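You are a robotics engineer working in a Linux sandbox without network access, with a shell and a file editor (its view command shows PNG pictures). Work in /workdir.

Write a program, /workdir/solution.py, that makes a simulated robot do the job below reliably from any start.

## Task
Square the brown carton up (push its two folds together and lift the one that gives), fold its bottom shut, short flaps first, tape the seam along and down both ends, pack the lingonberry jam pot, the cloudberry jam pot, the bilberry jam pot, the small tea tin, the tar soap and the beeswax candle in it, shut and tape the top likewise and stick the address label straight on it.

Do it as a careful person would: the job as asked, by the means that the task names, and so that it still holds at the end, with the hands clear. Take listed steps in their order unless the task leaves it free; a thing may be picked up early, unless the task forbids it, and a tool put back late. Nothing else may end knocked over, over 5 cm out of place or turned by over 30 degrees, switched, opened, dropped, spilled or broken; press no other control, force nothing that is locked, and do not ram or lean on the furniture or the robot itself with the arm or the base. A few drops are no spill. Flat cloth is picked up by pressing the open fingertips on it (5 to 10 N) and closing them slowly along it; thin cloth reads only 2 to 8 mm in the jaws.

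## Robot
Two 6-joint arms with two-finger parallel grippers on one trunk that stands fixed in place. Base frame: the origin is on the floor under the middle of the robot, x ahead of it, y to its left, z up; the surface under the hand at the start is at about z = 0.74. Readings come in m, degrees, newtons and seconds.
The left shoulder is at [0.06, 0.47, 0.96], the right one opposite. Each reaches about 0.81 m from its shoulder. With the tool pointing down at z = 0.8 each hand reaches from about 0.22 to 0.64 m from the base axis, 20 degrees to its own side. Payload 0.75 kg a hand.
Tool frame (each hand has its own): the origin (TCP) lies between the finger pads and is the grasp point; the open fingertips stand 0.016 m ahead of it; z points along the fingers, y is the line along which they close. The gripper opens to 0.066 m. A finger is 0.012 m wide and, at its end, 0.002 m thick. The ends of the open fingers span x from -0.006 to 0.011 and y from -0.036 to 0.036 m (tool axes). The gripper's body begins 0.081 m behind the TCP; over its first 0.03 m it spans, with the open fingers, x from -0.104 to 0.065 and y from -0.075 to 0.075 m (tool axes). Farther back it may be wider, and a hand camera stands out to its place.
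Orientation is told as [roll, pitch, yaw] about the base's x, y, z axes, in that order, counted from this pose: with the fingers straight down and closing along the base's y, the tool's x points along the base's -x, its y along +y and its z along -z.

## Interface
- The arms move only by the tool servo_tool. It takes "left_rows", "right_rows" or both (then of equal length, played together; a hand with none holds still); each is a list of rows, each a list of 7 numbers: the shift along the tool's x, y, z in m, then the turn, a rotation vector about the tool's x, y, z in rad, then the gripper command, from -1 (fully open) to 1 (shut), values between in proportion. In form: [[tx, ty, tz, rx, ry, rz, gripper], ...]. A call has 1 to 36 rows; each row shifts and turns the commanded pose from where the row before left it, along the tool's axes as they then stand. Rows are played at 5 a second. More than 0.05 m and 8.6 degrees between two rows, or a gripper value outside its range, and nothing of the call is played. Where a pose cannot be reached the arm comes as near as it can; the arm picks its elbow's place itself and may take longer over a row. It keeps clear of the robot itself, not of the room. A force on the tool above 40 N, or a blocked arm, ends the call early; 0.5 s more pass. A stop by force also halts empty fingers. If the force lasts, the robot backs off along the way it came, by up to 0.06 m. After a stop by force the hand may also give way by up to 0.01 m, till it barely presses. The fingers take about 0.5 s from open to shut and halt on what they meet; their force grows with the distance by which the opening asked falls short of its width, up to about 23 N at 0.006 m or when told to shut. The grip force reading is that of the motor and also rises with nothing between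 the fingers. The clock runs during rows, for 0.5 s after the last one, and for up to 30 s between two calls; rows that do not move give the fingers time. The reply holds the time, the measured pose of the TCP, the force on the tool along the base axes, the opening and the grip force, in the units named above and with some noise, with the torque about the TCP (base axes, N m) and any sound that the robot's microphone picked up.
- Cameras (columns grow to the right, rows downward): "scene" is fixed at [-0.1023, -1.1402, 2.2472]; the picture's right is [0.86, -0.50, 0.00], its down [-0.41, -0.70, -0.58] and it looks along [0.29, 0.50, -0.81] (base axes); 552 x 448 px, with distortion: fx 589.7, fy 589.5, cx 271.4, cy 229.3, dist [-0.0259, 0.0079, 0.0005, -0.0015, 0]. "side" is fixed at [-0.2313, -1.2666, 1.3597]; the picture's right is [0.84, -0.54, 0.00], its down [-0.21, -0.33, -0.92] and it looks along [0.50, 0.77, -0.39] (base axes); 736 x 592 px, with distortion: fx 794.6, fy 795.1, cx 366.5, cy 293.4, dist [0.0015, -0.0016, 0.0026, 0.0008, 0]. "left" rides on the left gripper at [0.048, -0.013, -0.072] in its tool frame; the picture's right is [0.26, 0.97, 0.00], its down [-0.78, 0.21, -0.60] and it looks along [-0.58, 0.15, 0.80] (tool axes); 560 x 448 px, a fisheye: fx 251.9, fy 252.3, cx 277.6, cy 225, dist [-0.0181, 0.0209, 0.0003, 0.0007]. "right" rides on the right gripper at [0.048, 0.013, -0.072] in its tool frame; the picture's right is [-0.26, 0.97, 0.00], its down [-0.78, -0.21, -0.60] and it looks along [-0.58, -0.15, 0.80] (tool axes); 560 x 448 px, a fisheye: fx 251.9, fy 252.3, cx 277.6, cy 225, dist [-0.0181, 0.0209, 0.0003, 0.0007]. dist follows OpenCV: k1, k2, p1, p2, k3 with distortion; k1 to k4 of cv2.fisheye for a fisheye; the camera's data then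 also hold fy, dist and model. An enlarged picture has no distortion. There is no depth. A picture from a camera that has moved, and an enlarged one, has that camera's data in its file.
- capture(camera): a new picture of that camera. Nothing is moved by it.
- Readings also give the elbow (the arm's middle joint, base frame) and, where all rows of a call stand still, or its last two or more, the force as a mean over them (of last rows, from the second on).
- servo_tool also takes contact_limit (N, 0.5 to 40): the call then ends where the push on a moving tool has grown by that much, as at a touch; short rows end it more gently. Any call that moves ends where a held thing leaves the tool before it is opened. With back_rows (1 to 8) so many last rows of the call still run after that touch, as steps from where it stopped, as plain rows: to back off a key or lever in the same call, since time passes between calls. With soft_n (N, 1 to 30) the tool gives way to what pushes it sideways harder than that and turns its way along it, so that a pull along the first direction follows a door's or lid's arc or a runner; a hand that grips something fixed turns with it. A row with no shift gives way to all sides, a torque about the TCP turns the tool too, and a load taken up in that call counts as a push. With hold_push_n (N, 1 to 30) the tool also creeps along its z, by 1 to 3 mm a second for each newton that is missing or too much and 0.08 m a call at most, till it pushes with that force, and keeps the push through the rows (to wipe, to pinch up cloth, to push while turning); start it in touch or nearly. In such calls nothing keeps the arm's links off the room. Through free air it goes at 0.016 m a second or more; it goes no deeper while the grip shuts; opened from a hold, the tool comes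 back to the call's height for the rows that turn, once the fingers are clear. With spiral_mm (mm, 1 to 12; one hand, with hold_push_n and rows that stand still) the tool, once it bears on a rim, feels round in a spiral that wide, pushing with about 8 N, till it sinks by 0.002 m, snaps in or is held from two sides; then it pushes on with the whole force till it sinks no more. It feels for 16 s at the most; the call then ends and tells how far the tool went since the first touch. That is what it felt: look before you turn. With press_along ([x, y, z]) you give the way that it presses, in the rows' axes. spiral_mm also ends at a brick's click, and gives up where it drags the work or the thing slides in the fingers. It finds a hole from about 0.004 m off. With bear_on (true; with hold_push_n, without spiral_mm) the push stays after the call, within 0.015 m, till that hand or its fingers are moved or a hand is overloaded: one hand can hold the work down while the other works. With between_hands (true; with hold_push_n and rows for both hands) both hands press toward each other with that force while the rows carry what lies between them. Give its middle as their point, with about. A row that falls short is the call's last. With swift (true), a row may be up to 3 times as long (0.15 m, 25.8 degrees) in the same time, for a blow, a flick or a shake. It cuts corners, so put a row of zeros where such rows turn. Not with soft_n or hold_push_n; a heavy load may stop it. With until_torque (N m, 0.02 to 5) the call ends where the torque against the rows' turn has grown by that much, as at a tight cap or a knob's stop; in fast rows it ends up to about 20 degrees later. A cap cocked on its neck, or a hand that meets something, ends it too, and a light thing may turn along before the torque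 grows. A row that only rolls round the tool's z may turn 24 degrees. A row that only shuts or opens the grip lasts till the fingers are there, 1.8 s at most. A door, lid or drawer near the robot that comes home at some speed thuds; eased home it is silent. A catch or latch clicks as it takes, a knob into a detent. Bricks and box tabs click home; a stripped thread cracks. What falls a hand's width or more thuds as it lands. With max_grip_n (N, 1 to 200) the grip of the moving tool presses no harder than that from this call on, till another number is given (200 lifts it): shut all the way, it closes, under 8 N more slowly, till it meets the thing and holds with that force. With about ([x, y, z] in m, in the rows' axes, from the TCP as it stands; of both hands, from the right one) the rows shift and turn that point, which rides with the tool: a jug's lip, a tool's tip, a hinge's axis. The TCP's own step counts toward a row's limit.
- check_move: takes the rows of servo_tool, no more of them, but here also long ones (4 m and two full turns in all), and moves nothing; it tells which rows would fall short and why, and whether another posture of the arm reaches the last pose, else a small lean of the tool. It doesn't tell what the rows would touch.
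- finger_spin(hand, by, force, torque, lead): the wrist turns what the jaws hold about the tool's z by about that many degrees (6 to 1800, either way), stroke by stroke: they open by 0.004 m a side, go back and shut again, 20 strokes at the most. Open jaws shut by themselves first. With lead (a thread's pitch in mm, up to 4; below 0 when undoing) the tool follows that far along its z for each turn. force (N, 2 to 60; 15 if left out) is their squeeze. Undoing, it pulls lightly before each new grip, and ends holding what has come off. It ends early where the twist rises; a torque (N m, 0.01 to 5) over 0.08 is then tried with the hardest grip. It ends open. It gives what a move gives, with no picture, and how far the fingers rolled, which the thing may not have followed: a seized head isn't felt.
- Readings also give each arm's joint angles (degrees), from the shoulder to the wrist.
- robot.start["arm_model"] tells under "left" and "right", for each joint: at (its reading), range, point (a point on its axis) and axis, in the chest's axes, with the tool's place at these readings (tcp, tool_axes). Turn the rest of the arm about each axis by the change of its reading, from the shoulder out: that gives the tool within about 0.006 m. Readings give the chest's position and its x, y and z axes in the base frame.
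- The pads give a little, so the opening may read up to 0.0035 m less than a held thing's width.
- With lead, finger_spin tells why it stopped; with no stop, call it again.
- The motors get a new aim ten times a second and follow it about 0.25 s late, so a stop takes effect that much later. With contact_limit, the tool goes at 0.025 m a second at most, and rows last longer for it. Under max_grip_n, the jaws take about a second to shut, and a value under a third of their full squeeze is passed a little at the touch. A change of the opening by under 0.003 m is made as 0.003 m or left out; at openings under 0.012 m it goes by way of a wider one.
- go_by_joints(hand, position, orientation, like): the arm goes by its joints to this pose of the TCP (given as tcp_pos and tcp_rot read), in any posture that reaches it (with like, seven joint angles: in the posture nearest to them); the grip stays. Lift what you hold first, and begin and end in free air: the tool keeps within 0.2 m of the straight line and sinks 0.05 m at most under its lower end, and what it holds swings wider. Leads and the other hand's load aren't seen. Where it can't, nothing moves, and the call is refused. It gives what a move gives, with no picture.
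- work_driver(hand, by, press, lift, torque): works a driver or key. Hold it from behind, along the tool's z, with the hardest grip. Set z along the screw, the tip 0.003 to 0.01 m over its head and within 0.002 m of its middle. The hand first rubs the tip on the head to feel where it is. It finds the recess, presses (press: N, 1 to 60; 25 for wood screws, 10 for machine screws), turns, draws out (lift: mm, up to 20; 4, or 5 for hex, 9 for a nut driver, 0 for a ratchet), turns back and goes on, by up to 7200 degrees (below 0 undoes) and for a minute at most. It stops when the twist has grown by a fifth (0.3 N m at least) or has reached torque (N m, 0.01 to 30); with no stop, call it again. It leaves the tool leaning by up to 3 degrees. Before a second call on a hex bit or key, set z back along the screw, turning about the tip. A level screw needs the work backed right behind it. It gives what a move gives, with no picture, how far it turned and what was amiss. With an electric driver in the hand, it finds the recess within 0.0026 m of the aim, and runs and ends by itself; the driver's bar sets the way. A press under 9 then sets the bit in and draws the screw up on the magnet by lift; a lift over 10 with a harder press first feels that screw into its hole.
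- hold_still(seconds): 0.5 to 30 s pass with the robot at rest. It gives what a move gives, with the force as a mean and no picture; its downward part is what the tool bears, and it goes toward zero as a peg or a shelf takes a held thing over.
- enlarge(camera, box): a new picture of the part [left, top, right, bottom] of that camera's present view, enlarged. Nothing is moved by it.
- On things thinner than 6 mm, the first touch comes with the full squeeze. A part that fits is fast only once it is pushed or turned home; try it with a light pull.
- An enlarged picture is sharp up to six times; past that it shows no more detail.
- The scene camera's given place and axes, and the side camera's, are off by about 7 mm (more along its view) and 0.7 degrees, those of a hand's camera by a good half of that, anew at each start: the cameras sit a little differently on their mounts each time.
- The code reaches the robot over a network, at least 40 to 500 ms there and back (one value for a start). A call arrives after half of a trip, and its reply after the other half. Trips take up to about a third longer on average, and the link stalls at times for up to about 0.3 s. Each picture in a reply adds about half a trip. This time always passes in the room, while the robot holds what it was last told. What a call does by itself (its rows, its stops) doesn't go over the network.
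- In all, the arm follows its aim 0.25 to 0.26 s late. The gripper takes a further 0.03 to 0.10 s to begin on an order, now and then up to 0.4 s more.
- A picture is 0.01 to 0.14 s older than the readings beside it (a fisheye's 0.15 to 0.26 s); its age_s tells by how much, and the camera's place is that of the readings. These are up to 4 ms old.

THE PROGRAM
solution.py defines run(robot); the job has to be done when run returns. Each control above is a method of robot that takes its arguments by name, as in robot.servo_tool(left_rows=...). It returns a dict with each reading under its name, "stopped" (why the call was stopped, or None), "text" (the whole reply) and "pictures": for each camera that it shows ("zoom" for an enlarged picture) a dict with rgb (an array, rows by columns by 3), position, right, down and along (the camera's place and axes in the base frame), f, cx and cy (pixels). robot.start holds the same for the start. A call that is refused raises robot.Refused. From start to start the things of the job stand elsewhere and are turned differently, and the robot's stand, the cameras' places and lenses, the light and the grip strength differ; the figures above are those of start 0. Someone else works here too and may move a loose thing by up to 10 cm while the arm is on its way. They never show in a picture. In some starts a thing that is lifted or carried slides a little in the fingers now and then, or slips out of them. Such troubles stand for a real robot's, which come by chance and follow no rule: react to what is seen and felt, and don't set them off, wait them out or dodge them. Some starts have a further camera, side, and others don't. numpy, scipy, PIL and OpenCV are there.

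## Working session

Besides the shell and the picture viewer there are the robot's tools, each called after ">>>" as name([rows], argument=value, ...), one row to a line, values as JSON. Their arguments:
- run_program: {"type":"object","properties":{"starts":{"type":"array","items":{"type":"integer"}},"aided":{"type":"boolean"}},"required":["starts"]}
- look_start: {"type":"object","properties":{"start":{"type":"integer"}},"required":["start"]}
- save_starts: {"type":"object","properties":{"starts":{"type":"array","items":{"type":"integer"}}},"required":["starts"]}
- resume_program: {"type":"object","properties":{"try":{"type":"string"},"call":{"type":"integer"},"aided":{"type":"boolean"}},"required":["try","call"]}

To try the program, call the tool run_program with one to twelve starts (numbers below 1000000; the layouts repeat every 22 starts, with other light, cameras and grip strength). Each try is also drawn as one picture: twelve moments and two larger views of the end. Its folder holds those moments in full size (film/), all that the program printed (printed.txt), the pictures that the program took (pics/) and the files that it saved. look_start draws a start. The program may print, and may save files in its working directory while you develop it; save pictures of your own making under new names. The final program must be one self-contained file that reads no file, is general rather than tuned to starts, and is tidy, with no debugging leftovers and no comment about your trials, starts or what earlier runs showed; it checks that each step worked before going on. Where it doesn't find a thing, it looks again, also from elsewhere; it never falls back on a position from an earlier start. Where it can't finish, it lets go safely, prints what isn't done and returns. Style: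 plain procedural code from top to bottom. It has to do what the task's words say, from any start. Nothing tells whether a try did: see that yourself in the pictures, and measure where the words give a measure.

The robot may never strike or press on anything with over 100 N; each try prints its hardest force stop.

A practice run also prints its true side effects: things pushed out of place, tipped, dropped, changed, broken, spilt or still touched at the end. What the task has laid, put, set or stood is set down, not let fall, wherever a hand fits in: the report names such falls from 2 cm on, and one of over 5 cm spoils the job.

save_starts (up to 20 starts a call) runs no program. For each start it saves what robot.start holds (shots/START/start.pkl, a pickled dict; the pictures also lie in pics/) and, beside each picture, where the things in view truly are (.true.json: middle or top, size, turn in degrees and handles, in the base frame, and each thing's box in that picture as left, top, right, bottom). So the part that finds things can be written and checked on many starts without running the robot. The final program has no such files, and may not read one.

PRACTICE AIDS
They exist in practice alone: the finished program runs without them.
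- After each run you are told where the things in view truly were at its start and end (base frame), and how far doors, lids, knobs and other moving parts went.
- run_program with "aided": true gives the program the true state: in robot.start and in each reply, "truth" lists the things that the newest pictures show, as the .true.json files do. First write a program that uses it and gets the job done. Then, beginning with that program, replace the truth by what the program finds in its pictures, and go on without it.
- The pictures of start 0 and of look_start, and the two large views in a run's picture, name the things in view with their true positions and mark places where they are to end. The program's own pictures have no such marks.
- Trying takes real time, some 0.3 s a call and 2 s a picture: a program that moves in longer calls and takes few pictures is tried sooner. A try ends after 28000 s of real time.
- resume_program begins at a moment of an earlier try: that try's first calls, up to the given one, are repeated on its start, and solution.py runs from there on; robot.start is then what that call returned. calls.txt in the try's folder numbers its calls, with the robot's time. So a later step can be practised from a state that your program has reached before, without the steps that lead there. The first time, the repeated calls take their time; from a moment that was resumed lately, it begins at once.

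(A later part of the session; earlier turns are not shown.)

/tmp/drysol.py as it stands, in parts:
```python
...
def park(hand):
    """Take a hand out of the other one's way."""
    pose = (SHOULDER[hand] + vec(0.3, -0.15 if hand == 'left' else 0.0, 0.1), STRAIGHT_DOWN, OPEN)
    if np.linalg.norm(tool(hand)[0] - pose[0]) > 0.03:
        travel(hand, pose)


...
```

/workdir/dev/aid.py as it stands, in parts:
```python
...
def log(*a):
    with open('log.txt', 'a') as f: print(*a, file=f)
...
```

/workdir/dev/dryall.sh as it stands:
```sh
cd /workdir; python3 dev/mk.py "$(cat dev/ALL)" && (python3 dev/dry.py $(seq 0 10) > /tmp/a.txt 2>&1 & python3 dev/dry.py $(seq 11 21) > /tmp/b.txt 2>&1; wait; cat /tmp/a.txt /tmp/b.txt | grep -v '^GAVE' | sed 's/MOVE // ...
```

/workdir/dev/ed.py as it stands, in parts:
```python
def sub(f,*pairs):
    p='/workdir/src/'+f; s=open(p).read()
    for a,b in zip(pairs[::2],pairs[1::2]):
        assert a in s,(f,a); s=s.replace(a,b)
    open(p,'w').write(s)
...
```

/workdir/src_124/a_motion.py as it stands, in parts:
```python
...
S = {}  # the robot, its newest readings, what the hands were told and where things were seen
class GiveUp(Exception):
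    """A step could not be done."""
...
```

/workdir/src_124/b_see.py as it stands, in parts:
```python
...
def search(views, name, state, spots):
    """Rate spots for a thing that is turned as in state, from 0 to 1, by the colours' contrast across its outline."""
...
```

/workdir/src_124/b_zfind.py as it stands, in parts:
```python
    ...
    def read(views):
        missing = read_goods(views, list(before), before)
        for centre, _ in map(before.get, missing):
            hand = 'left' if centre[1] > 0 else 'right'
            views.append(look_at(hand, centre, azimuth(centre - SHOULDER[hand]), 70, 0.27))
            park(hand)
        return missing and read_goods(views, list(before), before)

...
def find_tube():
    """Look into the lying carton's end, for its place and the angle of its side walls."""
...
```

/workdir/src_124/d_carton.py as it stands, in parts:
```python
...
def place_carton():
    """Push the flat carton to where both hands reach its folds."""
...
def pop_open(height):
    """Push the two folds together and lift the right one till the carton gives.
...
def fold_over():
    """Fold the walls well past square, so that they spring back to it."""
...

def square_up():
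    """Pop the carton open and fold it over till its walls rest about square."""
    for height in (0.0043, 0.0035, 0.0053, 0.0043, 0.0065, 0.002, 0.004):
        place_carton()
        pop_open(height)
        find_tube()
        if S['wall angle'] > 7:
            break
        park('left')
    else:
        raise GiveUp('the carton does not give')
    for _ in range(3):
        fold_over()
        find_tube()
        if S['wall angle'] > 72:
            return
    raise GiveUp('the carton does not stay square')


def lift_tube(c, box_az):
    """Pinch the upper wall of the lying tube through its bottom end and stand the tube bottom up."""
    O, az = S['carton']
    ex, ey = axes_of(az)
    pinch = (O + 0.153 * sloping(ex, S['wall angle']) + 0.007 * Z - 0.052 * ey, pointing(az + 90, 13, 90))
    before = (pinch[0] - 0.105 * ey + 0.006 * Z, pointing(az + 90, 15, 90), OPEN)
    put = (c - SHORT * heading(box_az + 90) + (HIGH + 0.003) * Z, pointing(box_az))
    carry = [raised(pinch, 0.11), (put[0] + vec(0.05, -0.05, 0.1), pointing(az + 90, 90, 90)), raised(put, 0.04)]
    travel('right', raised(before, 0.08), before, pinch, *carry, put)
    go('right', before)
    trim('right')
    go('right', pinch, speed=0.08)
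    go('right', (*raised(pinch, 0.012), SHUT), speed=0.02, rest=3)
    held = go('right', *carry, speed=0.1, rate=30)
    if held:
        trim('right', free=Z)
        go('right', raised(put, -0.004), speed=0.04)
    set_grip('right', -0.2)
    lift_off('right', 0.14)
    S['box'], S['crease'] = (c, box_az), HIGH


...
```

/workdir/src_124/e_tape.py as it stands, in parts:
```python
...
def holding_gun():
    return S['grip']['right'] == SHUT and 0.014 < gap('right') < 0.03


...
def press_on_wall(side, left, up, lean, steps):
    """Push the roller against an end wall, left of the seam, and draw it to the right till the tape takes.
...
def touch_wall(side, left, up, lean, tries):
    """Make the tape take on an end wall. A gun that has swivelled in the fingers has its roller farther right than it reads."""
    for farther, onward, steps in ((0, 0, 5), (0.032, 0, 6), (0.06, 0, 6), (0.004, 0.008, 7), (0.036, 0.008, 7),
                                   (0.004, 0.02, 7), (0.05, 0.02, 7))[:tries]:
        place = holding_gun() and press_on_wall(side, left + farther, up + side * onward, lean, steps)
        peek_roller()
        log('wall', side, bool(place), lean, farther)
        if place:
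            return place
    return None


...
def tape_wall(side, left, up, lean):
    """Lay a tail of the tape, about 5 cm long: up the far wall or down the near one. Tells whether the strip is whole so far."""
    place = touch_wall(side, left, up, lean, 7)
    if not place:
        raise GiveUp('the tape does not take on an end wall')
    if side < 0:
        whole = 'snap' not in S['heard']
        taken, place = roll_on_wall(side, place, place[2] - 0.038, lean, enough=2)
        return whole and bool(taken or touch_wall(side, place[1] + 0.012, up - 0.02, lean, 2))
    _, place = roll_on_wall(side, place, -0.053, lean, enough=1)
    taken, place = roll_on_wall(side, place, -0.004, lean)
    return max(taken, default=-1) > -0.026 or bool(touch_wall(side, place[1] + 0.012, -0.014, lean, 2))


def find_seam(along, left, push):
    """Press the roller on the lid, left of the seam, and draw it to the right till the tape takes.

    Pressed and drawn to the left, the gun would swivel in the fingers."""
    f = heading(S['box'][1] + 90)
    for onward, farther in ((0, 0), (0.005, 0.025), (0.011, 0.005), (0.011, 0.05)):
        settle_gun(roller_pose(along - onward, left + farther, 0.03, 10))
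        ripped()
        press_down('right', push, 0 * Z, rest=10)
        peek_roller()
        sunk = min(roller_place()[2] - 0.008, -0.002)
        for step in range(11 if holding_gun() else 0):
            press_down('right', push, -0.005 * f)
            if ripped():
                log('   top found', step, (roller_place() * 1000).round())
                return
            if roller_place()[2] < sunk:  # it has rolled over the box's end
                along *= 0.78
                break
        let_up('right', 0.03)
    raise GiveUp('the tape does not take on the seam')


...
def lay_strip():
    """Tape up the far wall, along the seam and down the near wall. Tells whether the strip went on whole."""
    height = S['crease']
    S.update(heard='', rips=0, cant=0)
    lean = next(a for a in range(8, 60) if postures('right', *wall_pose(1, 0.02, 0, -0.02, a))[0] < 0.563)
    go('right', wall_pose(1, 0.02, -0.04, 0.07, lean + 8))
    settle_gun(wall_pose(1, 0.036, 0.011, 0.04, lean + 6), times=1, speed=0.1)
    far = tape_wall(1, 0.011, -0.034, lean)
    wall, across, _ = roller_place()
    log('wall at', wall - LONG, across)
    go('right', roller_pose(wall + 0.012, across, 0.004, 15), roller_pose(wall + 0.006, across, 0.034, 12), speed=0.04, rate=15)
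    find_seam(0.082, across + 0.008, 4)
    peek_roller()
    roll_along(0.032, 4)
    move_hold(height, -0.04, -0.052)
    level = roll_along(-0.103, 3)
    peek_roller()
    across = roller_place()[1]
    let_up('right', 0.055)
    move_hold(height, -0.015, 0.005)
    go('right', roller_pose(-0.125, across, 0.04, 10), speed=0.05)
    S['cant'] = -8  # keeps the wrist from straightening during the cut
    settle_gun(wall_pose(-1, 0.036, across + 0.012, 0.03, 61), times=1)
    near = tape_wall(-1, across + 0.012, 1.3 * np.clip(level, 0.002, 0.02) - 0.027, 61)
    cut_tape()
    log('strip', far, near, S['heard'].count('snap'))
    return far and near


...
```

```bash
cd /workdir && cat > /tmp/nw2.py <<'EOF'
import glob,re,sys
for r in sorted(glob.glob('runs/%s_start*'%sys.argv[1])):
    L=open(r+'/log.txt').read().split('\n'); out=[]
    for i,l in enumerate(L):
        if 'top at' in l: out=[]
        if 'ROLLER' in l:
            m=re.sub(r' +',' ',l.replace('.]',']').replace('. ',' ').replace('[ ','[')).strip()
            t=re.findall(r'-?\d+',m.split(' box')[0]); 
            if len(t)>8: out.append('(%s %s %s L%s|%s %s %s)'%(*t[:4],*t[6:9]))
        if l.startswith('wall -1'): out.append('OK' if 'True' in l else 'no')
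        if 'heard' in l: out.append(re.search(r'heard: ([a-z, ]*)',l)[1].replace(' ',''))
        if 'wall roll' in l: out.append('.')
        if l.startswith('strip'): print(r[-3:],' '.join(out).replace('. ','.').replace('rip (','(',1)[:400])
EOF
python3 /tmp/nw2.py 124; cp /tmp/nw2.py dev/nw2.py
```

```text
106 (-125 2 -1 L9|-127 7 -2) (-146 16 -7 L60|-143 19 -11) (-123 13 -26 L53|-105 19 -13) (-124 -28 -27 L53|-105 -19 -12) (-163 -30 -27 L54|-145 -22 -14) no (-161 41 -25 L54|-142 50 -12) (-120 35 -38 L49|-90 51 -15) (-121 11 -38 L48|-88 27 -13) OK rip ........(-122 -10 -79 L47|-82 13 -48) snap
106 (-113 -0 8 L9|-113 7 8) (-146 16 -6 L60|-143 20 -10) (-121 10 -26 L53|-105 19 -13) (-119 -37 -25 L53|-101 -23 -11) (-160 -42 -28 L54|-144 -27 -14) no (-159 36 -26 L54|-143 51 -12) (-124 29 -37 L49|-93 52 -12) (-125 14 -41 L47|-90 37 -13) OK rip ...snap,rip .(-123 2 -59 L47|-85 28 -28) rip,snap
114 (-126 -1 -0 L9|-130 -4 -0) (-142 14 -8 L60|-144 8 -10) (-123 13 -23 L54|-114 10 -12) OK ...rip .....(-122 2 -67 L52|-104 5 -47) snap
114 (-116 2 6 L9|-116 -4 4) (-145 15 -10 L60|-144 9 -12) (-123 16 -18 L56|-115 11 -13) OK rip ...rip .(-123 8 -44 L54|-108 5 -31) snap
122 (-122 -2 -2 L10|-128 -2 -1) (-139 13 -3 L62|-144 10 -10) (-123 16 -13 L58|-121 13 -11) OK rip ....rip .(-122 6 -43 L55|-113 8 -32) snap
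122 (-103 -0 11 L13|-123 30 12) (-132 15 7 L65|-144 42 -10) (-120 15 -2 L61|-124 47 -8) (-120 -5 -17 L57|-118 33 -18) OK rip ........(-121 -15 -50 L58|-114 26 -48) snap
131 (-86 -3 12 L14|-105 24 10) (-137 14 -3 L61|-143 37 -12) (-121 4 -25 L53|-109 37 -16) OK ...rip .....(-119 1 -61 L54|-106 34 -49) snap
131 (-97 5 12 L13|-109 17 13) (-143 26 -4 L60|-144 31 -9) (-121 17 -25 L53|-107 31 -12) (-121 13 -25 L53|-106 26 -12) OK ...rip ..snap,rip .(-120 1 -51 L54|-102 15 -37) rip snap
133 (-116 -8 6 L8|-117 -1 11) (-141 10 -5 L59|-144 12 -3) (-124 9 -22 L52|-112 13 -4) (-122 -36 -25 L51|-110 -27 -5) (-154 -35 -22 L53|-143 -26 -2) no (-154 34 -21 L53|-142 43 -2) (-121 32 -31 L48|-98 46 -4) (-121 11 -33 L48|-95 28 -2) OK .rip .......(-122 -5 -73 L47|-90 14 -39) snap
133 (-118 -4 2 L8|-116 -1 4) (-144 8 -7 L59|-143 11 -8) (-122 5 -25 L52|-107 10 -9) (-118 -38 -23 L53|-104 -29 -7) (-160 -42 -25 L53|-146 -33 -9) no (-158 32 -25 L53|-143 42 -9) (-123 27 -36 L48|-96 44 -10) (-123 13 -38 L47|-92 31 -8) OK rip ...snap,rip .(-123 -3 -58 L46|-87 20 -25) rip,snap
135 (-122 -0 0 L9|-129 15 1) (-137 13 -3 L60|-143 28 -8) (-123 15 -18 L55|-120 29 -12) OK rip ...rip .(-122 6 -40 L53|-111 25 -27) snap
135 (-117 -5 3 L9|-116 -4 2) (-147 10 -7 L60|-143 9 -10) (-123 10 -16 L56|-115 10 -13) OK .rip ...rip .(-123 3 -45 L54|-107 6 -34) snap
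137 (-121 10 -6 L9|-127 11 -5) (-136 21 -3 L60|-143 23 -6) (-123 20 -24 L52|-114 26 -11) snap,(-122 14 -25 L52|-112 22 -10) OK ...rip .....(-121 -11 -63 L52|-104 7 -45) snap
137 (-125 -3 -6 L10|-129 9 0) (-135 7 -1 L60|-143 21 -3) (-122 8 -5 L59|-128 21 -5) OK ........(-122 9 -46 L57|-123 18 -39) (-141 21 -30 L57|-141 29 -24) rip (-120 11 -43 L52|-108 33 -24) OK snap
137 (-118 2 2 L8|-121 1 4) (-141 16 -5 L59|-144 14 -7) (-122 9 -22 L54|-113 14 -10) OK ...rip ..snap,rip .(-120 1 -54 L53|-107 11 -37) snap
139 (-124 3 0 L9|-129 1 2) (-139 19 -9 L60|-144 14 -9) (-122 15 -27 L54|-113 13 -12) (-123 -11 -26 L54|-114 -12 -11) OK ........(-122 -32 -66 L53|-110 -23 -47) (-149 -19 -46 L55|-140 -14 -28) (-122 -22 -58 L50|-101 -11 -33) (-122 -62 -59 L49|-99 -51 -33) (-161 -53 -43 L54|-149 -47 -26) no (-158 15 -48 L53|-145 21 -30) (-121 13 -55 L50|-99 24 -31) (-121 -27 -57 L50|-99 -16 -32) (-155 -22 -43 L55|-142 -
139 (-122 -1 -1 L11|-126 -13 6) (-137 7 -3 L60|-143 0 -0) (-123 8 -22 L53|-116 3 -3) OK ...rip .....(-121 -11 -62 L53|-108 -4 -38) snap
139 (-125 1 -5 L10|-124 10 -5) (-148 15 -12 L60|-144 22 -13) (-120 4 -29 L54|-103 22 -14) (-120 -36 -28 L54|-101 -18 -13) (-160 -37 -28 L55|-143 -20 -13) no (-159 34 -29 L55|-142 52 -14) (-122 30 -39 L50|-94 55 -16) (-123 15 -42 L48|-90 41 -16) OK rip ..snap,rip .(-123 3 -57 L47|-85 32 -25) rip,snap
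```

```bash
cd /workdir && cat > /tmp/e4.py <<'EOF'
exec(open('/workdir/dev/ed.py').read())
s=open('src/d_carton.py').read()
a=s.index('def square_up('); b=s.index('def lift_tube(')
s=s[:a]+'''def square_up():
    """Pop the carton open and fold it over till its walls rest about square."""
    for height in (0.0043, 0.0035, 0.0053, 0.0043, 0.0065, 0.002, 0.004):
        place_carton()
        pop_open(height)
        find_tube()
        for _ in range(3):
            if S['wall angle'] > 7:
                fold_over()
                find_tube()
            if S['wall angle'] > 72:
                return
        if S['wall angle'] > 7:
            raise GiveUp('the carton does not stay square')
        park('left')
    raise GiveUp('the carton does not give')


'''+s[b:]
open('src/d_carton.py','w').write(s)
sub('e_tape.py','((0, 0), (0.005, 0.025), (0.011, 0.005), (0.011, 0.05))','((0, 0), (0.005, 0.025), (0.02, 0.005), (0.012, 0.05), (0.032, 0.025))')
sub('e_tape.py','find_seam(0.082, across + 0.008, 4)','find_seam(0.075, across + 0.008, 4)')
sub('e_tape.py','''    for farther, onward, steps in ((0, 0, 5), (0.032, 0, 6), (0.06, 0, 6), (0.004, 0.008, 7), (0.036, 0.008, 7),
                                   (0.004, 0.02, 7), (0.05, 0.02, 7))[:tries]:
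        place = holding_gun() and press_on_wall(side, left + farther, up + side * onward, lean, steps)
''','''    lifts = (0, 0, 0, 0.008, 0.008, 0.02, 0.02) if side > 0 else (0, 0.008, 0.008, 0.004, 0, -0.016, -0.016)
    for farther, lift, steps in zip((0, 0.032, 0.06, 0.004, 0.036, 0.004, 0.05), lifts[:tries], (5, 6, 6, 7, 7, 7, 7)):
        place = holding_gun() and press_on_wall(side, left + farther, up + lift, lean, steps)
''')
sub('e_tape.py','up - 0.02, lean, 2))','up - 0.015, lean, 2))')
EOF
python3 /tmp/e4.py; head -5 runs/124_start134/calls.txt | cut -c1-300; grep -c heard runs/124_start110/calls.txt; sed -n '/^def place_carton/,/^def fold_pose/p' src/d_carton.py; sed -n '/^def find_carton/,/^def read_box/p' src/b_zfind.py | head -60; bash dev/lg.sh 124_start134 '==== *square_up' | grep -E "pop_open|feel|touch_down|pop" | cut -c1-110 | head -50
```

```text
1 1.3 s go_by_joints
2 3.2 s go_by_joints
3 3.4 s capture
4 4.8 s go_by_joints
5 4.9 s capture
0
def place_carton():
    """Push the flat carton to where both hands reach its folds."""
    S['pushes'] = edge_pushes()
    for _ in range(14):
        find_carton()
        O, az = S['carton']
        miss = misplacement(O + 0.075 * heading(az), az)
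        push = best_push(O + 0.075 * heading(az), az) if miss > 0.024 else None
        if push is None:
            break
        (above, first, last), middle, az = push
        S['carton'] = (middle - 0.075 * heading(az), az)
        travel('right', above, first, last)
        level = touch_down('right', first) + 0.004
        if level < -0.007:  # beyond the table's edge there is nothing to feel, so the carton's top has to tell
            go('right', raised(first, 0.045))
            level = touch_down('right', (first[0] + 0.09 * unit(last[0] - first[0]) + 0.008 * Z, *first[1:])) + 0.004
            shift('right', 0.035 * Z)
            go('right', raised(first, level + 0.03), rest=0)
        go('right', raised(first, level + 0.015), raised(first, level), speed=0.08)
        for _ in range(2):
            if go('right', raised(last, level), speed=0.07):
                trim('right')
        go('right', (last[0] + 0.015 * unit(first[0] - last[0]) + 0.02 * Z, last[1]), raised(last, 0.12))
    if miss > 0.05:
        raise GiveUp('the carton could not be brought within reach')


def pop_open(height):
    """Push the two folds together and lift the right one till the carton gives.

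    It gives only where the fingertips' corners meet the folds near their creases."""
    O, az = S['carton']
    ex, R = heading(az), pointing(az + 180, 77)
    stop, start = tip_at(O - 0.122 * ex, pointing(az, 55, 90), SHUT), tip_at(O + 0.277 * ex, R, 0.5)
    travel('left', raised(stop, 0.1), stop, tip_at(O - 0.13 * ex, pointing(az, 44)))
    go('left', raised(stop, touch_down('left', stop) - 0.007))
    travel('right', raised(start, 0.1), start, *[fold_pose(O, az, angle, 0) for angle in (20, 90, 135)])
    level = touch_down('right', start) + height + 0.002
    wanted = tool('right')[0][2] + height

    def toward(length, rise):
        foot = O + ((tip('left') - O) @ ex) * ex + ((tip('left') - O) @ heading(az + 90) * 0.5) * heading(az + 90)
        return tip_at(foot + level * Z + length * sloping(ex, rise), R, 0.5)

    def span():
        return np.linalg.norm(tip('right') - tip('left'))

    for _ in range(3):
        go('right', raised(start, level + 0.02), raised(start, level), speed=0.05)
        go('right', toward(0.337, 0), speed=0.05)
        miss = wanted - tool('right')[0][2]
        if abs(miss) < 0.0013:
            break
        level += 0.8 * np.clip(miss, -0.005, 0.005)
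    flat = span()
    for length, rise in ((0.337, 11), (0.327, 12), (0.318, 12), (0.31, 12)) if flat > 0.352 else ():
        if not go('right', toward(length, rise), speed=0.05, rest=3):
            break
        if span() < flat - 0.004:
            go('right', toward(0.312, 17), speed=0.04, rest=8)
            break
    S['carton'], S['wall angle'] = (O + ((tip('left') - O) @ ex + 0.108) * ex, az), 11
    go('right', toward(0.35, 9), toward(0.39, 6), speed=0.05)
    shift('left', 0.03 * Z - 0.02 * ex, 0.09 * Z - 0.04 * ex)
    lift_off('right')


def fold_pose(O, az, angle, squeeze):
def find_carton():
    O, az = S['carton']
    S['carton'] = find_near('right', 'flat', (O, az), O + 0.075 * heading(az), [])


def still_there(hand, name):
    """Look for the gun or the label, first from where the hand is. Tells whether it can go on from there."""
    before, start, views = S[name], S['aim'][hand], [look(hand)]
    state, support = locate(views, name, before, 0.015, 5)
    log('  ', name, state, round(support, 2))
    S[name] = place_of(state) if support > 0.7 else find_near(hand, name, before, before[0] + 0.03 * Z, views)
    return S['aim'][hand] is start and np.linalg.norm(S[name][0] - before[0]) < 0.02 and abs(S[name][1] - before[1]) < 6


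def scan_angle(views, name, state, index, angles):
    """The state with that angle at index whose edges the pictures bear out best."""
    states = (np.r_[state[:index], angle, state[index + 1:]] for angle in angles)
    return max(states, key=lambda s: evidence(views, name, s))


def find_tube():
    """Look into the lying carton's end, for its place and the angle of its side walls."""
    (O, az), views = S['carton'], []
    for aside, ahead, radius in ((125, 0.05, 0.08), (70, 0.05, 0.08), (125, -0.1, 0.25), (90, 0.15, 0.25)):
        views.append(look_at('right', O + ahead * heading(az) + 0.02 * Z, az + aside, 55, 0.35))
        found = [locate(views[-2:], 'carton', (O, az), radius, 15, [angle]) for angle in (4, 13, 30, 50, 70, 90, 110)]
        state = max(found, key=lambda f: f[1])[0]
        state = scan_angle(views, 'carton', state, 3, np.arange(max(3, state[3] - 20), state[3] + 20, 2))
        state, support = fit(views, {'carton': state}, (3, 2, 1.5))['carton']
        log('   tube', state, round(support, 2))
        if support > 0.55:
            S['carton'], S['wall angle'] = place_of(state), state[3]
            return
    raise GiveUp('lost sight of the carton')


def fit_box(views, start, widths=(7, 5, 3.5, 2.5, 2, 1.5)):
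    """The box's state, the share of its outline that the pictures bear out, and the evidence for it."""
    state, support = fit(views, {'box': start}, widths)['box']
    return state, support, evidence(views, 'box', state)


def read_flaps(views, state):
    shut = min(S['flaps'].values()) >= 90
    for _ in range(2):
        for k in (0, 2) if shut else (0, 2, 1, 3):
            state = scan_angle(views, 'box', state, 4 + k, [*range(30, 61, 6), 90] if shut else range(-18, 103, 6))
        state, *ratings = fit_box(views, state, (3, 2, 1.5))
    return state, *ratings


def read_box(views, radius):
[154] t278 touch_down:1455 r p [.355 -.487 .783] e [0 0 0] [0 0 0] F [3 0 4] gap 66
[155] t280 feel:1444 r p [.356 -.488 .768] e [0 0 0] [0 0 0] F [2 0 4] gap 66
[156] t281 feel:1444 r p [.355 -.487 .763] e [0 0 -1] [0 0 0] F [0 0 4] gap 66
[157] t282 feel:1444 r p [.355 -.487 .759] e [0 0 -1] [0 0 0] F [0 0 5] gap 66
[158] t283 feel:1444 r p [.355 -.488 .756] e [0 0 0] [0 0 0] F [1 0 9] gap 66
[159] t284 feel:1444 r p [.355 -.488 .756] e [0 -1 4] [0 0 0] F [-4 0 26] gap 66
[167] t299 touch_down:1455 r p [.566 -.353 .78] e [-2 -1 -3] [0 1 0] F [2 1 3] gap 66
[168] t300 feel:1444 r p [.568 -.353 .766] e [0 -1 -1] [0 0 0] F [3 1 4] gap 66
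[169] t301 feel:1444 r p [.567 -.353 .762] e [-1 0 -1] [0 0 0] F [0 0 4] gap 66
[170] t302 feel:1444 r p [.567 -.353 .758] e [-1 -1 -2] [0 0 0] F [0 0 4] gap 66
[171] t304 feel:1444 r p [.567 -.352 .756] e [-1 0 0] [0 0 0] F [-3 0 9] gap 66
[172] t305 feel:1444 r p [.567 -.352 .756] e [-1 0 4] [0 0 0] F [-8 -1 16] gap 66
[180] t318 touch_down:1455 r p [.558 -.136 .778] e [-2 -2 -5] [-1 1 0] F [-2 -1 4] gap 66
[181] t319 feel:1444 r p [.56 -.133 .767] e [0 1 -1] [0 0 0] F [1 2 4] gap 66
[182] t320 feel:1444 r p [.559 -.133 .762] e [-1 1 -1] [0 0 0] F [2 1 4] gap 66
[183] t321 feel:1444 r p [.558 -.134 .757] e [-2 0 -2] [0 0 0] F [-4 -2 4] gap 66
[184] t322 feel:1444 r p [.559 -.134 .756] e [-1 0 0] [0 0 1] F [2 1 6] gap 66
[185] t323 feel:1444 r p [.559 -.134 .756] e [-1 0 4] [0 0 1] F [-7 -5 10] gap 66
[193] t338 touch_down:1455 r p [.286 .009 .78] e [0 -1 -3] [0 0 0] F [1 2 4] gap 66
[194] t340 feel:1444 r p [.286 .009 .767] e [0 -1 -1] [0 0 0] F [1 2 4] gap 66
[195] t341 feel:1444 r p [.286 .009 .764] e [0 -1 0] [0 0 0] F [0 2 3] gap 66
[196] t342 feel:1444 r p [.286 .009 .76] e [-1 -1 0] [0 0 0] F [0 0 3] gap 66
[197] t343 feel:1444 r p [.286 .009 .755] e [-1 -1 -1] [0 0 0] F [2 2 8] gap 66
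[198] t344 feel:1444 r p [.286 .009 .755] e [-1 -1 3] [0 0 0] F [0 0 11] gap 66
[199] t345 feel:1444 r p [.286 .009 .755] e [0 -1 7] [0 0 1] F [-2 -5 16] gap 66
[207] t358 T pop_open:1582 l p [.314 -.045 .843] e [-5 6 -10] [1 1 -1] F [-5 10 2] gap 0
[208] t360 touch_down:1455 l p [.318 -.048 .776] e [-1 3 -4] [1 0 0] F [1 -1 3] gap 0
[209] t361 feel:1444 l p [.315 -.048 .76] e [-4 2 -5] [0 1 0] F [-6 8 6] gap 0
[210] t362 feel:1444 l p [.315 -.048 .756] e [-4 3 -5] [0 1 0] F [-4 6 5] gap 0
[211] t363 feel:1444 l p [.315 -.047 .752] e [-4 3 -5] [0 1 0] F [-4 7 5] gap 0
[212] t364 feel:1444 l p [.315 -.048 .751] e [-4 3 -2] [0 1 0] F [-6 11 10] gap 0
[213] t365 feel:1444 l p [.316 -.049 .751] e [-3 1 2] [0 1 0] F [-8 13 14] gap 0
[214] t366 pop_open:1583 l p [.316 -.05 .751] e [-3 1 2] [0 0 0] F [-8 13 14] gap 0
[216] t370 T pop_open:1584 r p [.291 -.461 .856] e [0 1 0] [0 0 0] F [1 1 5] gap 17
[217] t372 touch_down:1455 r p [.292 -.461 .783] e [1 1 1] [0 0 0] F [2 -1 4] gap 17
[218] t373 feel:1444 r p [.291 -.461 .767] e [0 0 -1] [0 0 0] F [1 0 5] gap 17
[219] t374 feel:1444 r p [.291 -.461 .763] e [0 0 -1] [0 0 0] F [1 1 4] gap 17
[220] t375 feel:1444 r p [.291 -.461 .758] e [-1 0 -1] [0 0 0] F [1 0 6] gap 17
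[221] t376 feel:1444 r p [.291 -.462 .758] e [0 0 2] [0 0 0] F [-4 -2 26] gap 18
[222] t378 pop_open:1596 r p [.29 -.462 .764] e [-1 -1 -1] [0 0 0] F [2 -1 4] gap 17
[223] t381 pop_open:1597 r p [.295 -.419 .763] e [1 -19 -2] [-1 0 -2] F [0 -21 2] gap 17
[224] t383 pop_open:1604 r p [.294 -.39 .822] e [-8 -3 -8] [0 1 0] F [0 0 -8] gap 17
[225] t387 pop_open:1607 r p [.297 -.359 .848] e [-7 -3 -8] [-1 1 0] F [0 0 -6] gap 17
[226] t390 pop_open:1610 r p [.296 -.446 .805] e [-2 -1 -1] [0 0 0] F [1 0 4] gap 17
[227] t392 pop_open:1611 l p [.321 -.011 .825] e [-1 0 -14] [1 1 0] F [6 -10 -6] gap 0
[234] t406 touch_down:1455 l p [.323 .015 .772] e [-5 4 -6] [1 1 0] F [-4 4 4] gap 66
[235] t407 feel:1444 l p [.327 .011 .762] e [-1 0 -1] [0 0 0] F [-5 6 5] gap 66
[236] t408 feel:1444 l p [.327 .012 .758] e [-1 1 -1] [0 0 0] F [-5 6 5] gap 66
[237] t409 feel:1444 l p [.327 .012 .755] e [-1 1 0] [0 0 0] F [-6 9 7] gap 66
[238] t410 feel:1444 l p [.328 .011 .755] e [0 1 4] [0 0 0] F [-9 12 13] gap 66
```

```bash
cd /workdir && bash dev/dryall.sh 2>&1 | cut -c1-170 | grep -E "GAVE|Trace|gun|LOW" | head; python3 dev/mk.py final; python3 -m py_compile solution.py && wc -l solution.py; grep -nE "\blog\(|peek|truth|DEV|open\(|start [0-9]|trial|run [0-9]" solution.py | head; python3 -m pyflakes solution.py 2>&1 | head; cp solution.py final_125.py; rm -rf src_125; cp -r src src_125; cat dev/tp.py
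```

```text
2502 solution.py
329:COLOURS = {  # ranges of log(red / green), log(green / blue) and log brightness
380:    return np.log(cv2.GaussianBlur(view['rgb'].astype(np.float32), (0, 0), 0.9) + 10)
1524:            trial = (i, *S['pushes'][0][k], cell)
1525:            if costs[i, k] < best[0] - 0.005 and cell not in kept and trial not in tried and len(kept) < 25:
1526:                tried.add(trial)
1565:def pop_open(height):
1657:        pop_open(height)
python3.13: No module named pyflakes
# rectified views of tape: top + near wall after taping, and near wall after the flip
exec(open('/workdir/dev/bc.py').read())
def rect(v,origin,du,dv,nu,nv):
    P=origin+np.arange(nu)[None,:,None]*du+np.arange(nv)[:,None,None]*dv
    uv=project(v,P.reshape(-1,3)).reshape(nv,nu,2).astype(np.float32)
    return cv2.remap(v['rgb'][...,::-1],uv[...,0],uv[...,1],cv2.INTER_CUBIC)
def strips(run):
    out=[]
    for c in bcases(run):
        site=c['site'].split(':')[1]
        if site not in('put_gun_back','roll_box'): continue
        V=bload(c); ang=[90,*(S['flaps'][k] for k in FLAPS)]
        s=fit(V,{'box':vec(*c['true'],c['az'],*ang)})['box'][0]; p,az=place_of(s); e,f=axes_of(az); H=S['crease']; k=0.0015
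        top=rect(V[0],p+H*Z+0.12*e+0.045*f,-k*f,-k*e,60,152)
        walls=[rect(v,p+H*Z-0.108*e+0.045*f,-k*f,-k*Z,60,70) for v in V]
        out.append(np.vstack([top*(site!='roll_box')]+walls))
    im=np.hstack(out+[np.zeros((292,60,3),np.uint8)]*(3-len(out))+[np.full((292,4,3),255,np.uint8)]).copy(); cv2.putText(im,run[:3]+':'+run.split('start')[1],(60,70),0,.42,(0,255,255),1); return im
if __name__=='__main__':
    R=[os.path.basename(d) for r in sys.argv[1:] for d in sorted(glob.glob(f'/workdir/runs/{r}_start*'))]
    I=[strips(r) for r in R]; I+=[0*I[0]]*(-len(I)%8)
    cv2.imwrite('/tmp/m.png',np.vstack([np.hstack(I[i:i+8]) for i in range(0,len(I),8)]))
```

```bash
cd /workdir && sed -i -E 's/\btrial\b/option/g' src/d_carton.py && python3 dev/mk.py final && python3 - <<'EOF'
import ast,re,builtins
s=open('/workdir/solution.py').read(); t=ast.parse(s)
names=[n.name for n in t.body if isinstance(n,(ast.FunctionDef,ast.ClassDef))]
for n in t.body:
    if isinstance(n,ast.Assign): names+=[x.id for tg in n.targets for x in ast.walk(tg) if isinstance(x,ast.Name)]
print('unused',[n for n in names if len(re.findall(r'\b%s\b'%n,s))<2], 'dups',[n for n in set(names) if names.count(n)>1])
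imports={a.asname or a.name for n in t.body if isinstance(n,(ast.Import,ast.ImportFrom)) for a in n.names}
for f in t.body:
    if isinstance(f,ast.FunctionDef):
        st={x.id for x in ast.walk(f) if isinstance(x,ast.Name) and not isinstance(x.ctx,ast.Load)}|{x.arg for x in ast.walk(f) if isinstance(x,ast.arg)}|{x.name for x in ast.walk(f) if isinstance(x,(ast.FunctionDef,ast.ExceptHandler)) and x.name and x is not f}
        ld={x.id for x in ast.walk(f) if isinstance(x,ast.Name) and isinstance(x.ctx,ast.Load)}
        und=ld-st-set(names)-imports-set(dir(builtins)); un=st-ld-{'_'}
        if und or un: print(f.name,'undefined',und,'unused',un)
print(max(map(len,s.split('\n'))))
EOF
sed -n '/^def best_push/,/^def place_carton/p' solution.py | grep -n option; cp solution.py final_125.py; rm -rf src_125; cp -r src src_125
```

```text
unused ['run'] dups []
carry_path undefined set() unused {'R'}
find_seam undefined set() unused {'step'}
155
15:            option = (i, *S['pushes'][0][k], cell)
16:            if costs[i, k] < best[0] - 0.005 and cell not in kept and option not in tried and len(kept) < 25:
17:                tried.add(option)
```

```bash
cd /workdir && sed -n '/^def carry_path/,/^def plan_shift/p' src/c_goods.py; python3 - <<'EOF'
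exec(open('/workdir/dev/ed.py').read())
sub('e_tape.py',"for step in range(11 if","for _ in range(11 if")
sub('e_tape.py',"log('   top found', step, ","log('   top found', _, ")
EOF
python3 dev/mk.py final; python3 -m py_compile solution.py; cp solution.py final_125.py; rm -rf src_125; cp -r src src_125
```

```text
def carry_path(name, first, last):
    """The lowest clear way from one grasp to another."""
    blocks = obstacles(but=name)
    for height in (0.04, 0.07, 0.095, 0.125, 0.23):
        path = [raised(first, height), *between(raised(first, height), raised(last, height), 24)]
        feet = np.array([p * vec(1, 1, 0) + (TABLE + height - 0.005) * Z for p, R in path[1:-1]])
        if clearance(feet, blocks).min() > 0.045 and min(room_for(pose, blocks) for pose in path[3:-3]) > 0.02:
            break
    return [first, path[0], path[12], path[-1], last]


def plan_shift(name, spots, usable=lambda centre, az: True, least_ease=1):
```

>>> run_program(starts=[154,155,156,157,158,159,160,161,162,163,164])

```text
start 154: the program ran to its end; ended at 1586 s after 876 calls; force stops 0; side effects: none; picture: runs/125_start154/film.png
truly, at the start (base frame, m): brown carton middle [0.508, -0.404, 0.742], turned -84.0 degrees; lingonberry jam pot middle [0.489, -0.037, 0.771], turned 61.0 degrees; brown carton inside top [0.466, -0.408, 0.818], turned -84.0 degrees; cloudberry jam pot middle [0.441, 0.077, 0.771], turned 95.0 degrees; bilberry jam pot middle [0.554, -0.177, 0.771], turned 4.0 degrees; small tea tin middle [0.429, -0.203, 0.774], turned 118.0 degrees; tar soap middle [0.326, 0.108, 0.753], turned 143.0 degrees; beeswax candle middle [0.387, -0.046, 0.769], turned 60.0 degrees; address label middle [0.599, -0.046, 0.815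], turned -94.0 degrees; brown carton left bottom flap middle [0.423, -0.383, 0.748], turned to 0.0 degrees (shut 90.0, open 0.0); brown carton front bottom flap middle [0.422, -0.413, 0.742], turned to 0.0 degrees (shut 90.0, open 0.0); label feeder middle [0.625, -0.048, 0.777], turned -94.0 degrees; brown carton left wall middle [0.505, -0.374, 0.748], turned to 2.0 degrees (shut 90.0, open 0.0); brown carton back bottom flap middle [0.437, -0.562, 0.751], turned to 0.0 degrees (shut 90.0, open 0.0); brown carton right bottom flap middle [0.444, -0.592, 0.744], turned to -0.0 degrees (shut 90.0, open 0.0); brown carton left top flap middle [0.587, -0.366, 0.748], turned to 0.0 degrees (shut 90.0, open 0.0)
truly, at the end (base frame, m): brown carton middle [0.363, -0.187, 0.79], turned 0.0 degrees; lingonberry jam pot middle [0.435, -0.294, 0.779], turned -79.0 degrees; brown carton inside top [0.364, -0.264, 0.748], turned 0.0 degrees; cloudberry jam pot middle [0.295, -0.294, 0.779], turned -25.0 degrees; bilberry jam pot middle [0.436, -0.235, 0.779], turned -172.0 degrees; small tea tin middle [0.289, -0.229, 0.781], turned -99.0 degrees; tar soap middle [0.366, -0.228, 0.756], turned 90.0 degrees; beeswax candle middle [0.364, -0.301, 0.772], turned 60.0 degrees; address label middle [0.368, -0.265, 0.84], turned -90.0 degrees; brown carton back top flap middle [0.37, -0.302, 0.838], turned to 90.3 degrees (shut 90.0, open 0.0); brown carton back wall middle [0.371, -0.34, 0.79], turned to 92.6 degrees (shut 90.0, open 0.0); brown carton left top flap middle [0.298, -0.263, 0.834], turned to 90.0 degrees (shut 90.0, open 0.0); brown carton right top flap middle [0.436, -0.265, 0.834], turned to 90.0 degrees (shut 90.0, open 0.0); brown carton front top flap middle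 [0.363, -0.225, 0.838], turned to 90.2 degrees (shut 90.0, open 0.0); brown carton left wall middle [0.26, -0.265, 0.79], turned to 87.4 degrees (shut 90.0, open 0.0); brown carton back bottom flap middle [0.37, -0.302, 0.742], turned to 90.0 degrees (shut 90.0, open 0.0)
truly, parts that move: brown carton left bottom flap turns from 90 (shut) to 0 (open) degrees: 0 at the start, 0 to 103.7 on the way, 89.7 at the end; brown carton front bottom flap turns from 90 (shut) to 0 (open) degrees: 0 at the start, -2 to 90.3 on the way, 90 at the end; brown carton left wall turns from 90 (shut) to 0 (open) degrees: 2 at the start, 2 to 97.8 on the way, 87.4 at the end; brown carton back bottom flap turns from 90 (shut) to 0 (open) degrees: 0 at the start, -5.7 to 90.3 on the way, 90 at the end; brown carton right bottom flap turns from 90 (shut) to 0 (open) degrees: -0 at the start, -0 to 109.6 on the way, 89.7 at the end; brown carton left top flap turns from 90 (shut) to 0 (open) degrees: 0 at the start, 0 to 107.4 on the way, 90 at the end; brown carton back wall turns from 90 (shut) to 0 (open) degrees: 178 at the start, 45 to 178 on the way, 92.6 at the end; brown carton right wall turns from 90 (shut) to 0 (open) degrees: 2 at the start, 2 to 135 on the way, 87.4 at the end
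The box is packed, taped and labelled.

start 155: the program ran to its end; ended at 1942 s after 997 calls; force stops 0; side effects: none; picture: runs/125_start155/film.png
truly, at the start (base frame, m): lingonberry jam pot middle [0.496, -0.118, 0.771], turned -60.0 degrees; brown carton inside top [0.408, -0.275, 0.818], turned -90.0 degrees; cloudberry jam pot middle [0.36, 0.163, 0.771], turned -85.0 degrees; bilberry jam pot middle [0.488, 0.052, 0.771], turned -6.0 degrees; small tea tin middle [0.408, -0.104, 0.774], turned 112.0 degrees; tar soap middle [0.363, 0.079, 0.753], turned 65.0 degrees; beeswax candle middle [0.442, -0.015, 0.769], turned 81.0 degrees; address label middle [0.605, -0.02, 0.815], turned -90.0 degrees; brown carton left bottom flap middle [0.368, -0.245, 0.748], turned to 0.0 degrees (shut 90.0, open 0.0); brown carton front bottom flap middle [0.364, -0.275, 0.742], turned to 0.0 degrees (shut 90.0, open 0.0); brown carton back bottom flap middle [0.364, -0.425, 0.751], turned to 0.0 degrees (shut 90.0, open 0.0); brown carton left wall middle [0.45, -0.245, 0.748], turned to 2.0 degrees (shut 90.0, open 0.0); brown carton back wall middle [0.45, -0.425, 0.751], turned to 178.0 degrees (shut 90.0, open 0.0); brown carton right bottom flap middle [0.368, -0.455, 0.744], turned to -0.0 degrees (shut 90.0, open 0.0); brown carton right wall middle [0.45, -0.455, 0.744], turned to 2.0 degrees (shut 90.0, open 0.0); brown carton left top flap middle [0.532, -0.245, 0.748], turned to 0.0 degrees (shut 90.0, open 0.0)
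truly, at the end (base frame, m): brown carton middle [0.364, -0.189, 0.79], turned 1.0 degrees; lingonberry jam pot middle [0.433, -0.302, 0.779], turned 159.0 degrees; brown carton inside top [0.365, -0.266, 0.748], turned 1.0 degrees; cloudberry jam pot middle [0.296, -0.3, 0.779], turned 151.0 degrees; bilberry jam pot middle [0.43, -0.231, 0.779], turned 118.0 degrees; small tea tin middle [0.288, -0.234, 0.781], turned -99.0 degrees; tar soap middle [0.362, -0.232, 0.756], turned -89.0 degrees; beeswax candle middle [0.365, -0.302, 0.772], turned -44.0 degrees; address label middle [0.367, -0.26, 0.84], turned -91.0 degrees; brown carton back top flap middle [0.372, -0.304, 0.838], turned to 90.3 degrees (shut 90.0, open 0.0); brown carton back wall middle [0.372, -0.343, 0.79], turned to 92.5 degrees (shut 90.0, open 0.0); brown carton left top flap middle [0.299, -0.265, 0.834], turned to 90.0 degrees (shut 90.0, open 0.0); brown carton right top flap middle [0.437, -0.266, 0.834], turned to 90.0 degrees (shut 90.0, open 0.0); brown carton front top flap middle [0.364, -0.227, 0.838], turned to 90.2 degrees (shut 90.0, open 0.0); brown carton left wall middle [0.261, -0.268, 0.79], turned to 87.5 degrees (shut 90.0, open 0.0); brown carton back bottom flap middle [0.372, -0.304, 0.742], turned to 90.0 degrees (shut 90.0, open 0.0)
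truly, parts that move: brown carton left bottom flap turns from 90 (shut) to 0 (open) degrees: 0 at the start, 0 to 107.2 on the way, 89.7 at the end; brown carton front bottom flap turns from 90 (shut) to 0 (open) degrees: 0 at the start, -1.3 to 90.3 on the way, 90 at the end; brown carton back bottom flap turns from 90 (shut) to 0 (open) degrees: 0 at the start, -6.8 to 90.3 on the way, 90 at the end; brown carton left wall turns from 90 (shut) to 0 (open) degrees: 2 at the start, 2 to 100.3 on the way, 87.5 at the end; brown carton back wall turns from 90 (shut) to 0 (open) degrees: 178 at the start, 45 to 178 on the way, 92.5 at the end; brown carton right bottom flap turns from 90 (shut) to 0 (open) degrees: -0 at the start, -0 to 109.8 on the way, 89.7 at the end; brown carton right wall turns from 90 (shut) to 0 (open) degrees: 2 at the start, 2 to 135 on the way, 87.5 at the end; brown carton left top flap turns from 90 (shut) to 0 (open) degrees: 0 at the start, 0 to 108.2 on the way, 90 at the end
The box is packed, taped and labelled.

start 156: the program ran to its end; ended at 1642 s after 830 calls; force stops 0; side effects: none; picture: runs/125_start156/film.png
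truly, at the start (base frame, m): brown carton middle [0.341, -0.328, 0.742], turned -5.0 degrees; lingonberry jam pot middle [0.535, -0.13, 0.771], turned -99.0 degrees; brown carton inside top [0.337, -0.37, 0.818], turned -5.0 degrees; cloudberry jam pot middle [0.344, -0.113, 0.771], turned -146.0 degrees; bilberry jam pot middle [0.382, -0.026, 0.771], turned -110.0 degrees; small tea tin middle [0.3, 0.042, 0.774], turned 50.0 degrees; tar soap middle [0.398, 0.157, 0.753], turned 53.0 degrees; beeswax candle middle [0.415, 0.076, 0.769], turned -7.0 degrees; address label middle [0.51, -0.022, 0.815], turned -89.0 degrees; label feeder middle [0.536, -0.021, 0.777], turned -89.0 degrees; brown carton back bottom flap middle [0.483, -0.426, 0.751], turned to 0.0 degrees (shut 90.0, open 0.0); brown carton front bottom flap middle [0.334, -0.414, 0.742], turned to 0.0 degrees (shut 90.0, open 0.0); brown carton left bottom flap middle [0.304, -0.408, 0.748], turned to 0.0 degrees (shut 90.0, open 0.0); brown carton left top flap middle [0.317, -0.243, 0.748], turned to 0.0 degrees (shut 90.0, open 0.0); brown carton front top flap middle [0.348, -0.242, 0.742], turned to 0.0 degrees (shut 90.0, open 0.0); brown carton back wall middle [0.49, -0.34, 0.751], turned to 178.0 degrees (shut 90.0, open 0.0)
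truly, at the end (base frame, m): brown carton middle [0.354, -0.19, 0.79], turned 0.0 degrees; lingonberry jam pot middle [0.423, -0.3, 0.779], turned 124.0 degrees; brown carton inside top [0.354, -0.267, 0.748], turned 0.0 degrees; cloudberry jam pot middle [0.289, -0.298, 0.779], turned 49.0 degrees; bilberry jam pot middle [0.42, -0.241, 0.779], turned -81.0 degrees; small tea tin middle [0.276, -0.233, 0.781], turned 137.0 degrees; tar soap middle [0.349, -0.236, 0.756], turned 89.0 degrees; beeswax candle middle [0.354, -0.301, 0.772], turned -142.0 degrees; address label middle [0.354, -0.268, 0.84], turned -90.0 degrees; brown carton back top flap middle [0.356, -0.306, 0.838], turned to 90.3 degrees (shut 90.0, open 0.0); brown carton back wall middle [0.356, -0.344, 0.79], turned to 91.0 degrees (shut 90.0, open 0.0); brown carton right top flap middle [0.424, -0.268, 0.834], turned to 90.0 degrees (shut 90.0, open 0.0); brown carton left top flap middle [0.287, -0.267, 0.834], turned to 90.0 degrees (shut 90.0, open 0.0); brown carton front top flap middle [0.354, -0.229, 0.838], turned to 90.2 degrees (shut 90.0, open 0.0); red tape gun middle [0.429, -0.606, 0.769], turned 17.0 degrees; brown carton right wall middle [0.462, -0.268, 0.79], turned to 89.0 degrees (shut 90.0, open 0.0)
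truly, parts that move: brown carton back bottom flap turns from 90 (shut) to 0 (open) degrees: 0 at the start, -5.9 to 90.3 on the way, 90 at the end; brown carton front bottom flap turns from 90 (shut) to 0 (open) degrees: 0 at the start, -11.7 to 90.3 on the way, 90 at the end; brown carton left bottom flap turns from 90 (shut) to 0 (open) degrees: 0 at the start, 0 to 110.3 on the way, 89.7 at the end; brown carton left top flap turns from 90 (shut) to 0 (open) degrees: 0 at the start, 0 to 108.3 on the way, 90 at the end; brown carton front top flap turns from 90 (shut) to 0 (open) degrees: 0 at the start, -8.1 to 90.3 on the way, 90.2 at the end; brown carton back wall turns from 90 (shut) to 0 (open) degrees: 178 at the start, 45 to 178 on the way, 91 at the end; brown carton left wall turns from 90 (shut) to 0 (open) degrees: 2 at the start, 2 to 135 on the way, 89 at the end; brown carton right bottom flap turns from 90 (shut) to 0 (open) degrees: -0 at the start, -0.1 to 110.8 on the way, 89.7 at the end
The box is packed, taped and labelled.

start 157: the program ran to its end; ended at 1478 s after 807 calls; force stops 0; side effects: none; picture: runs/125_start157/film.png
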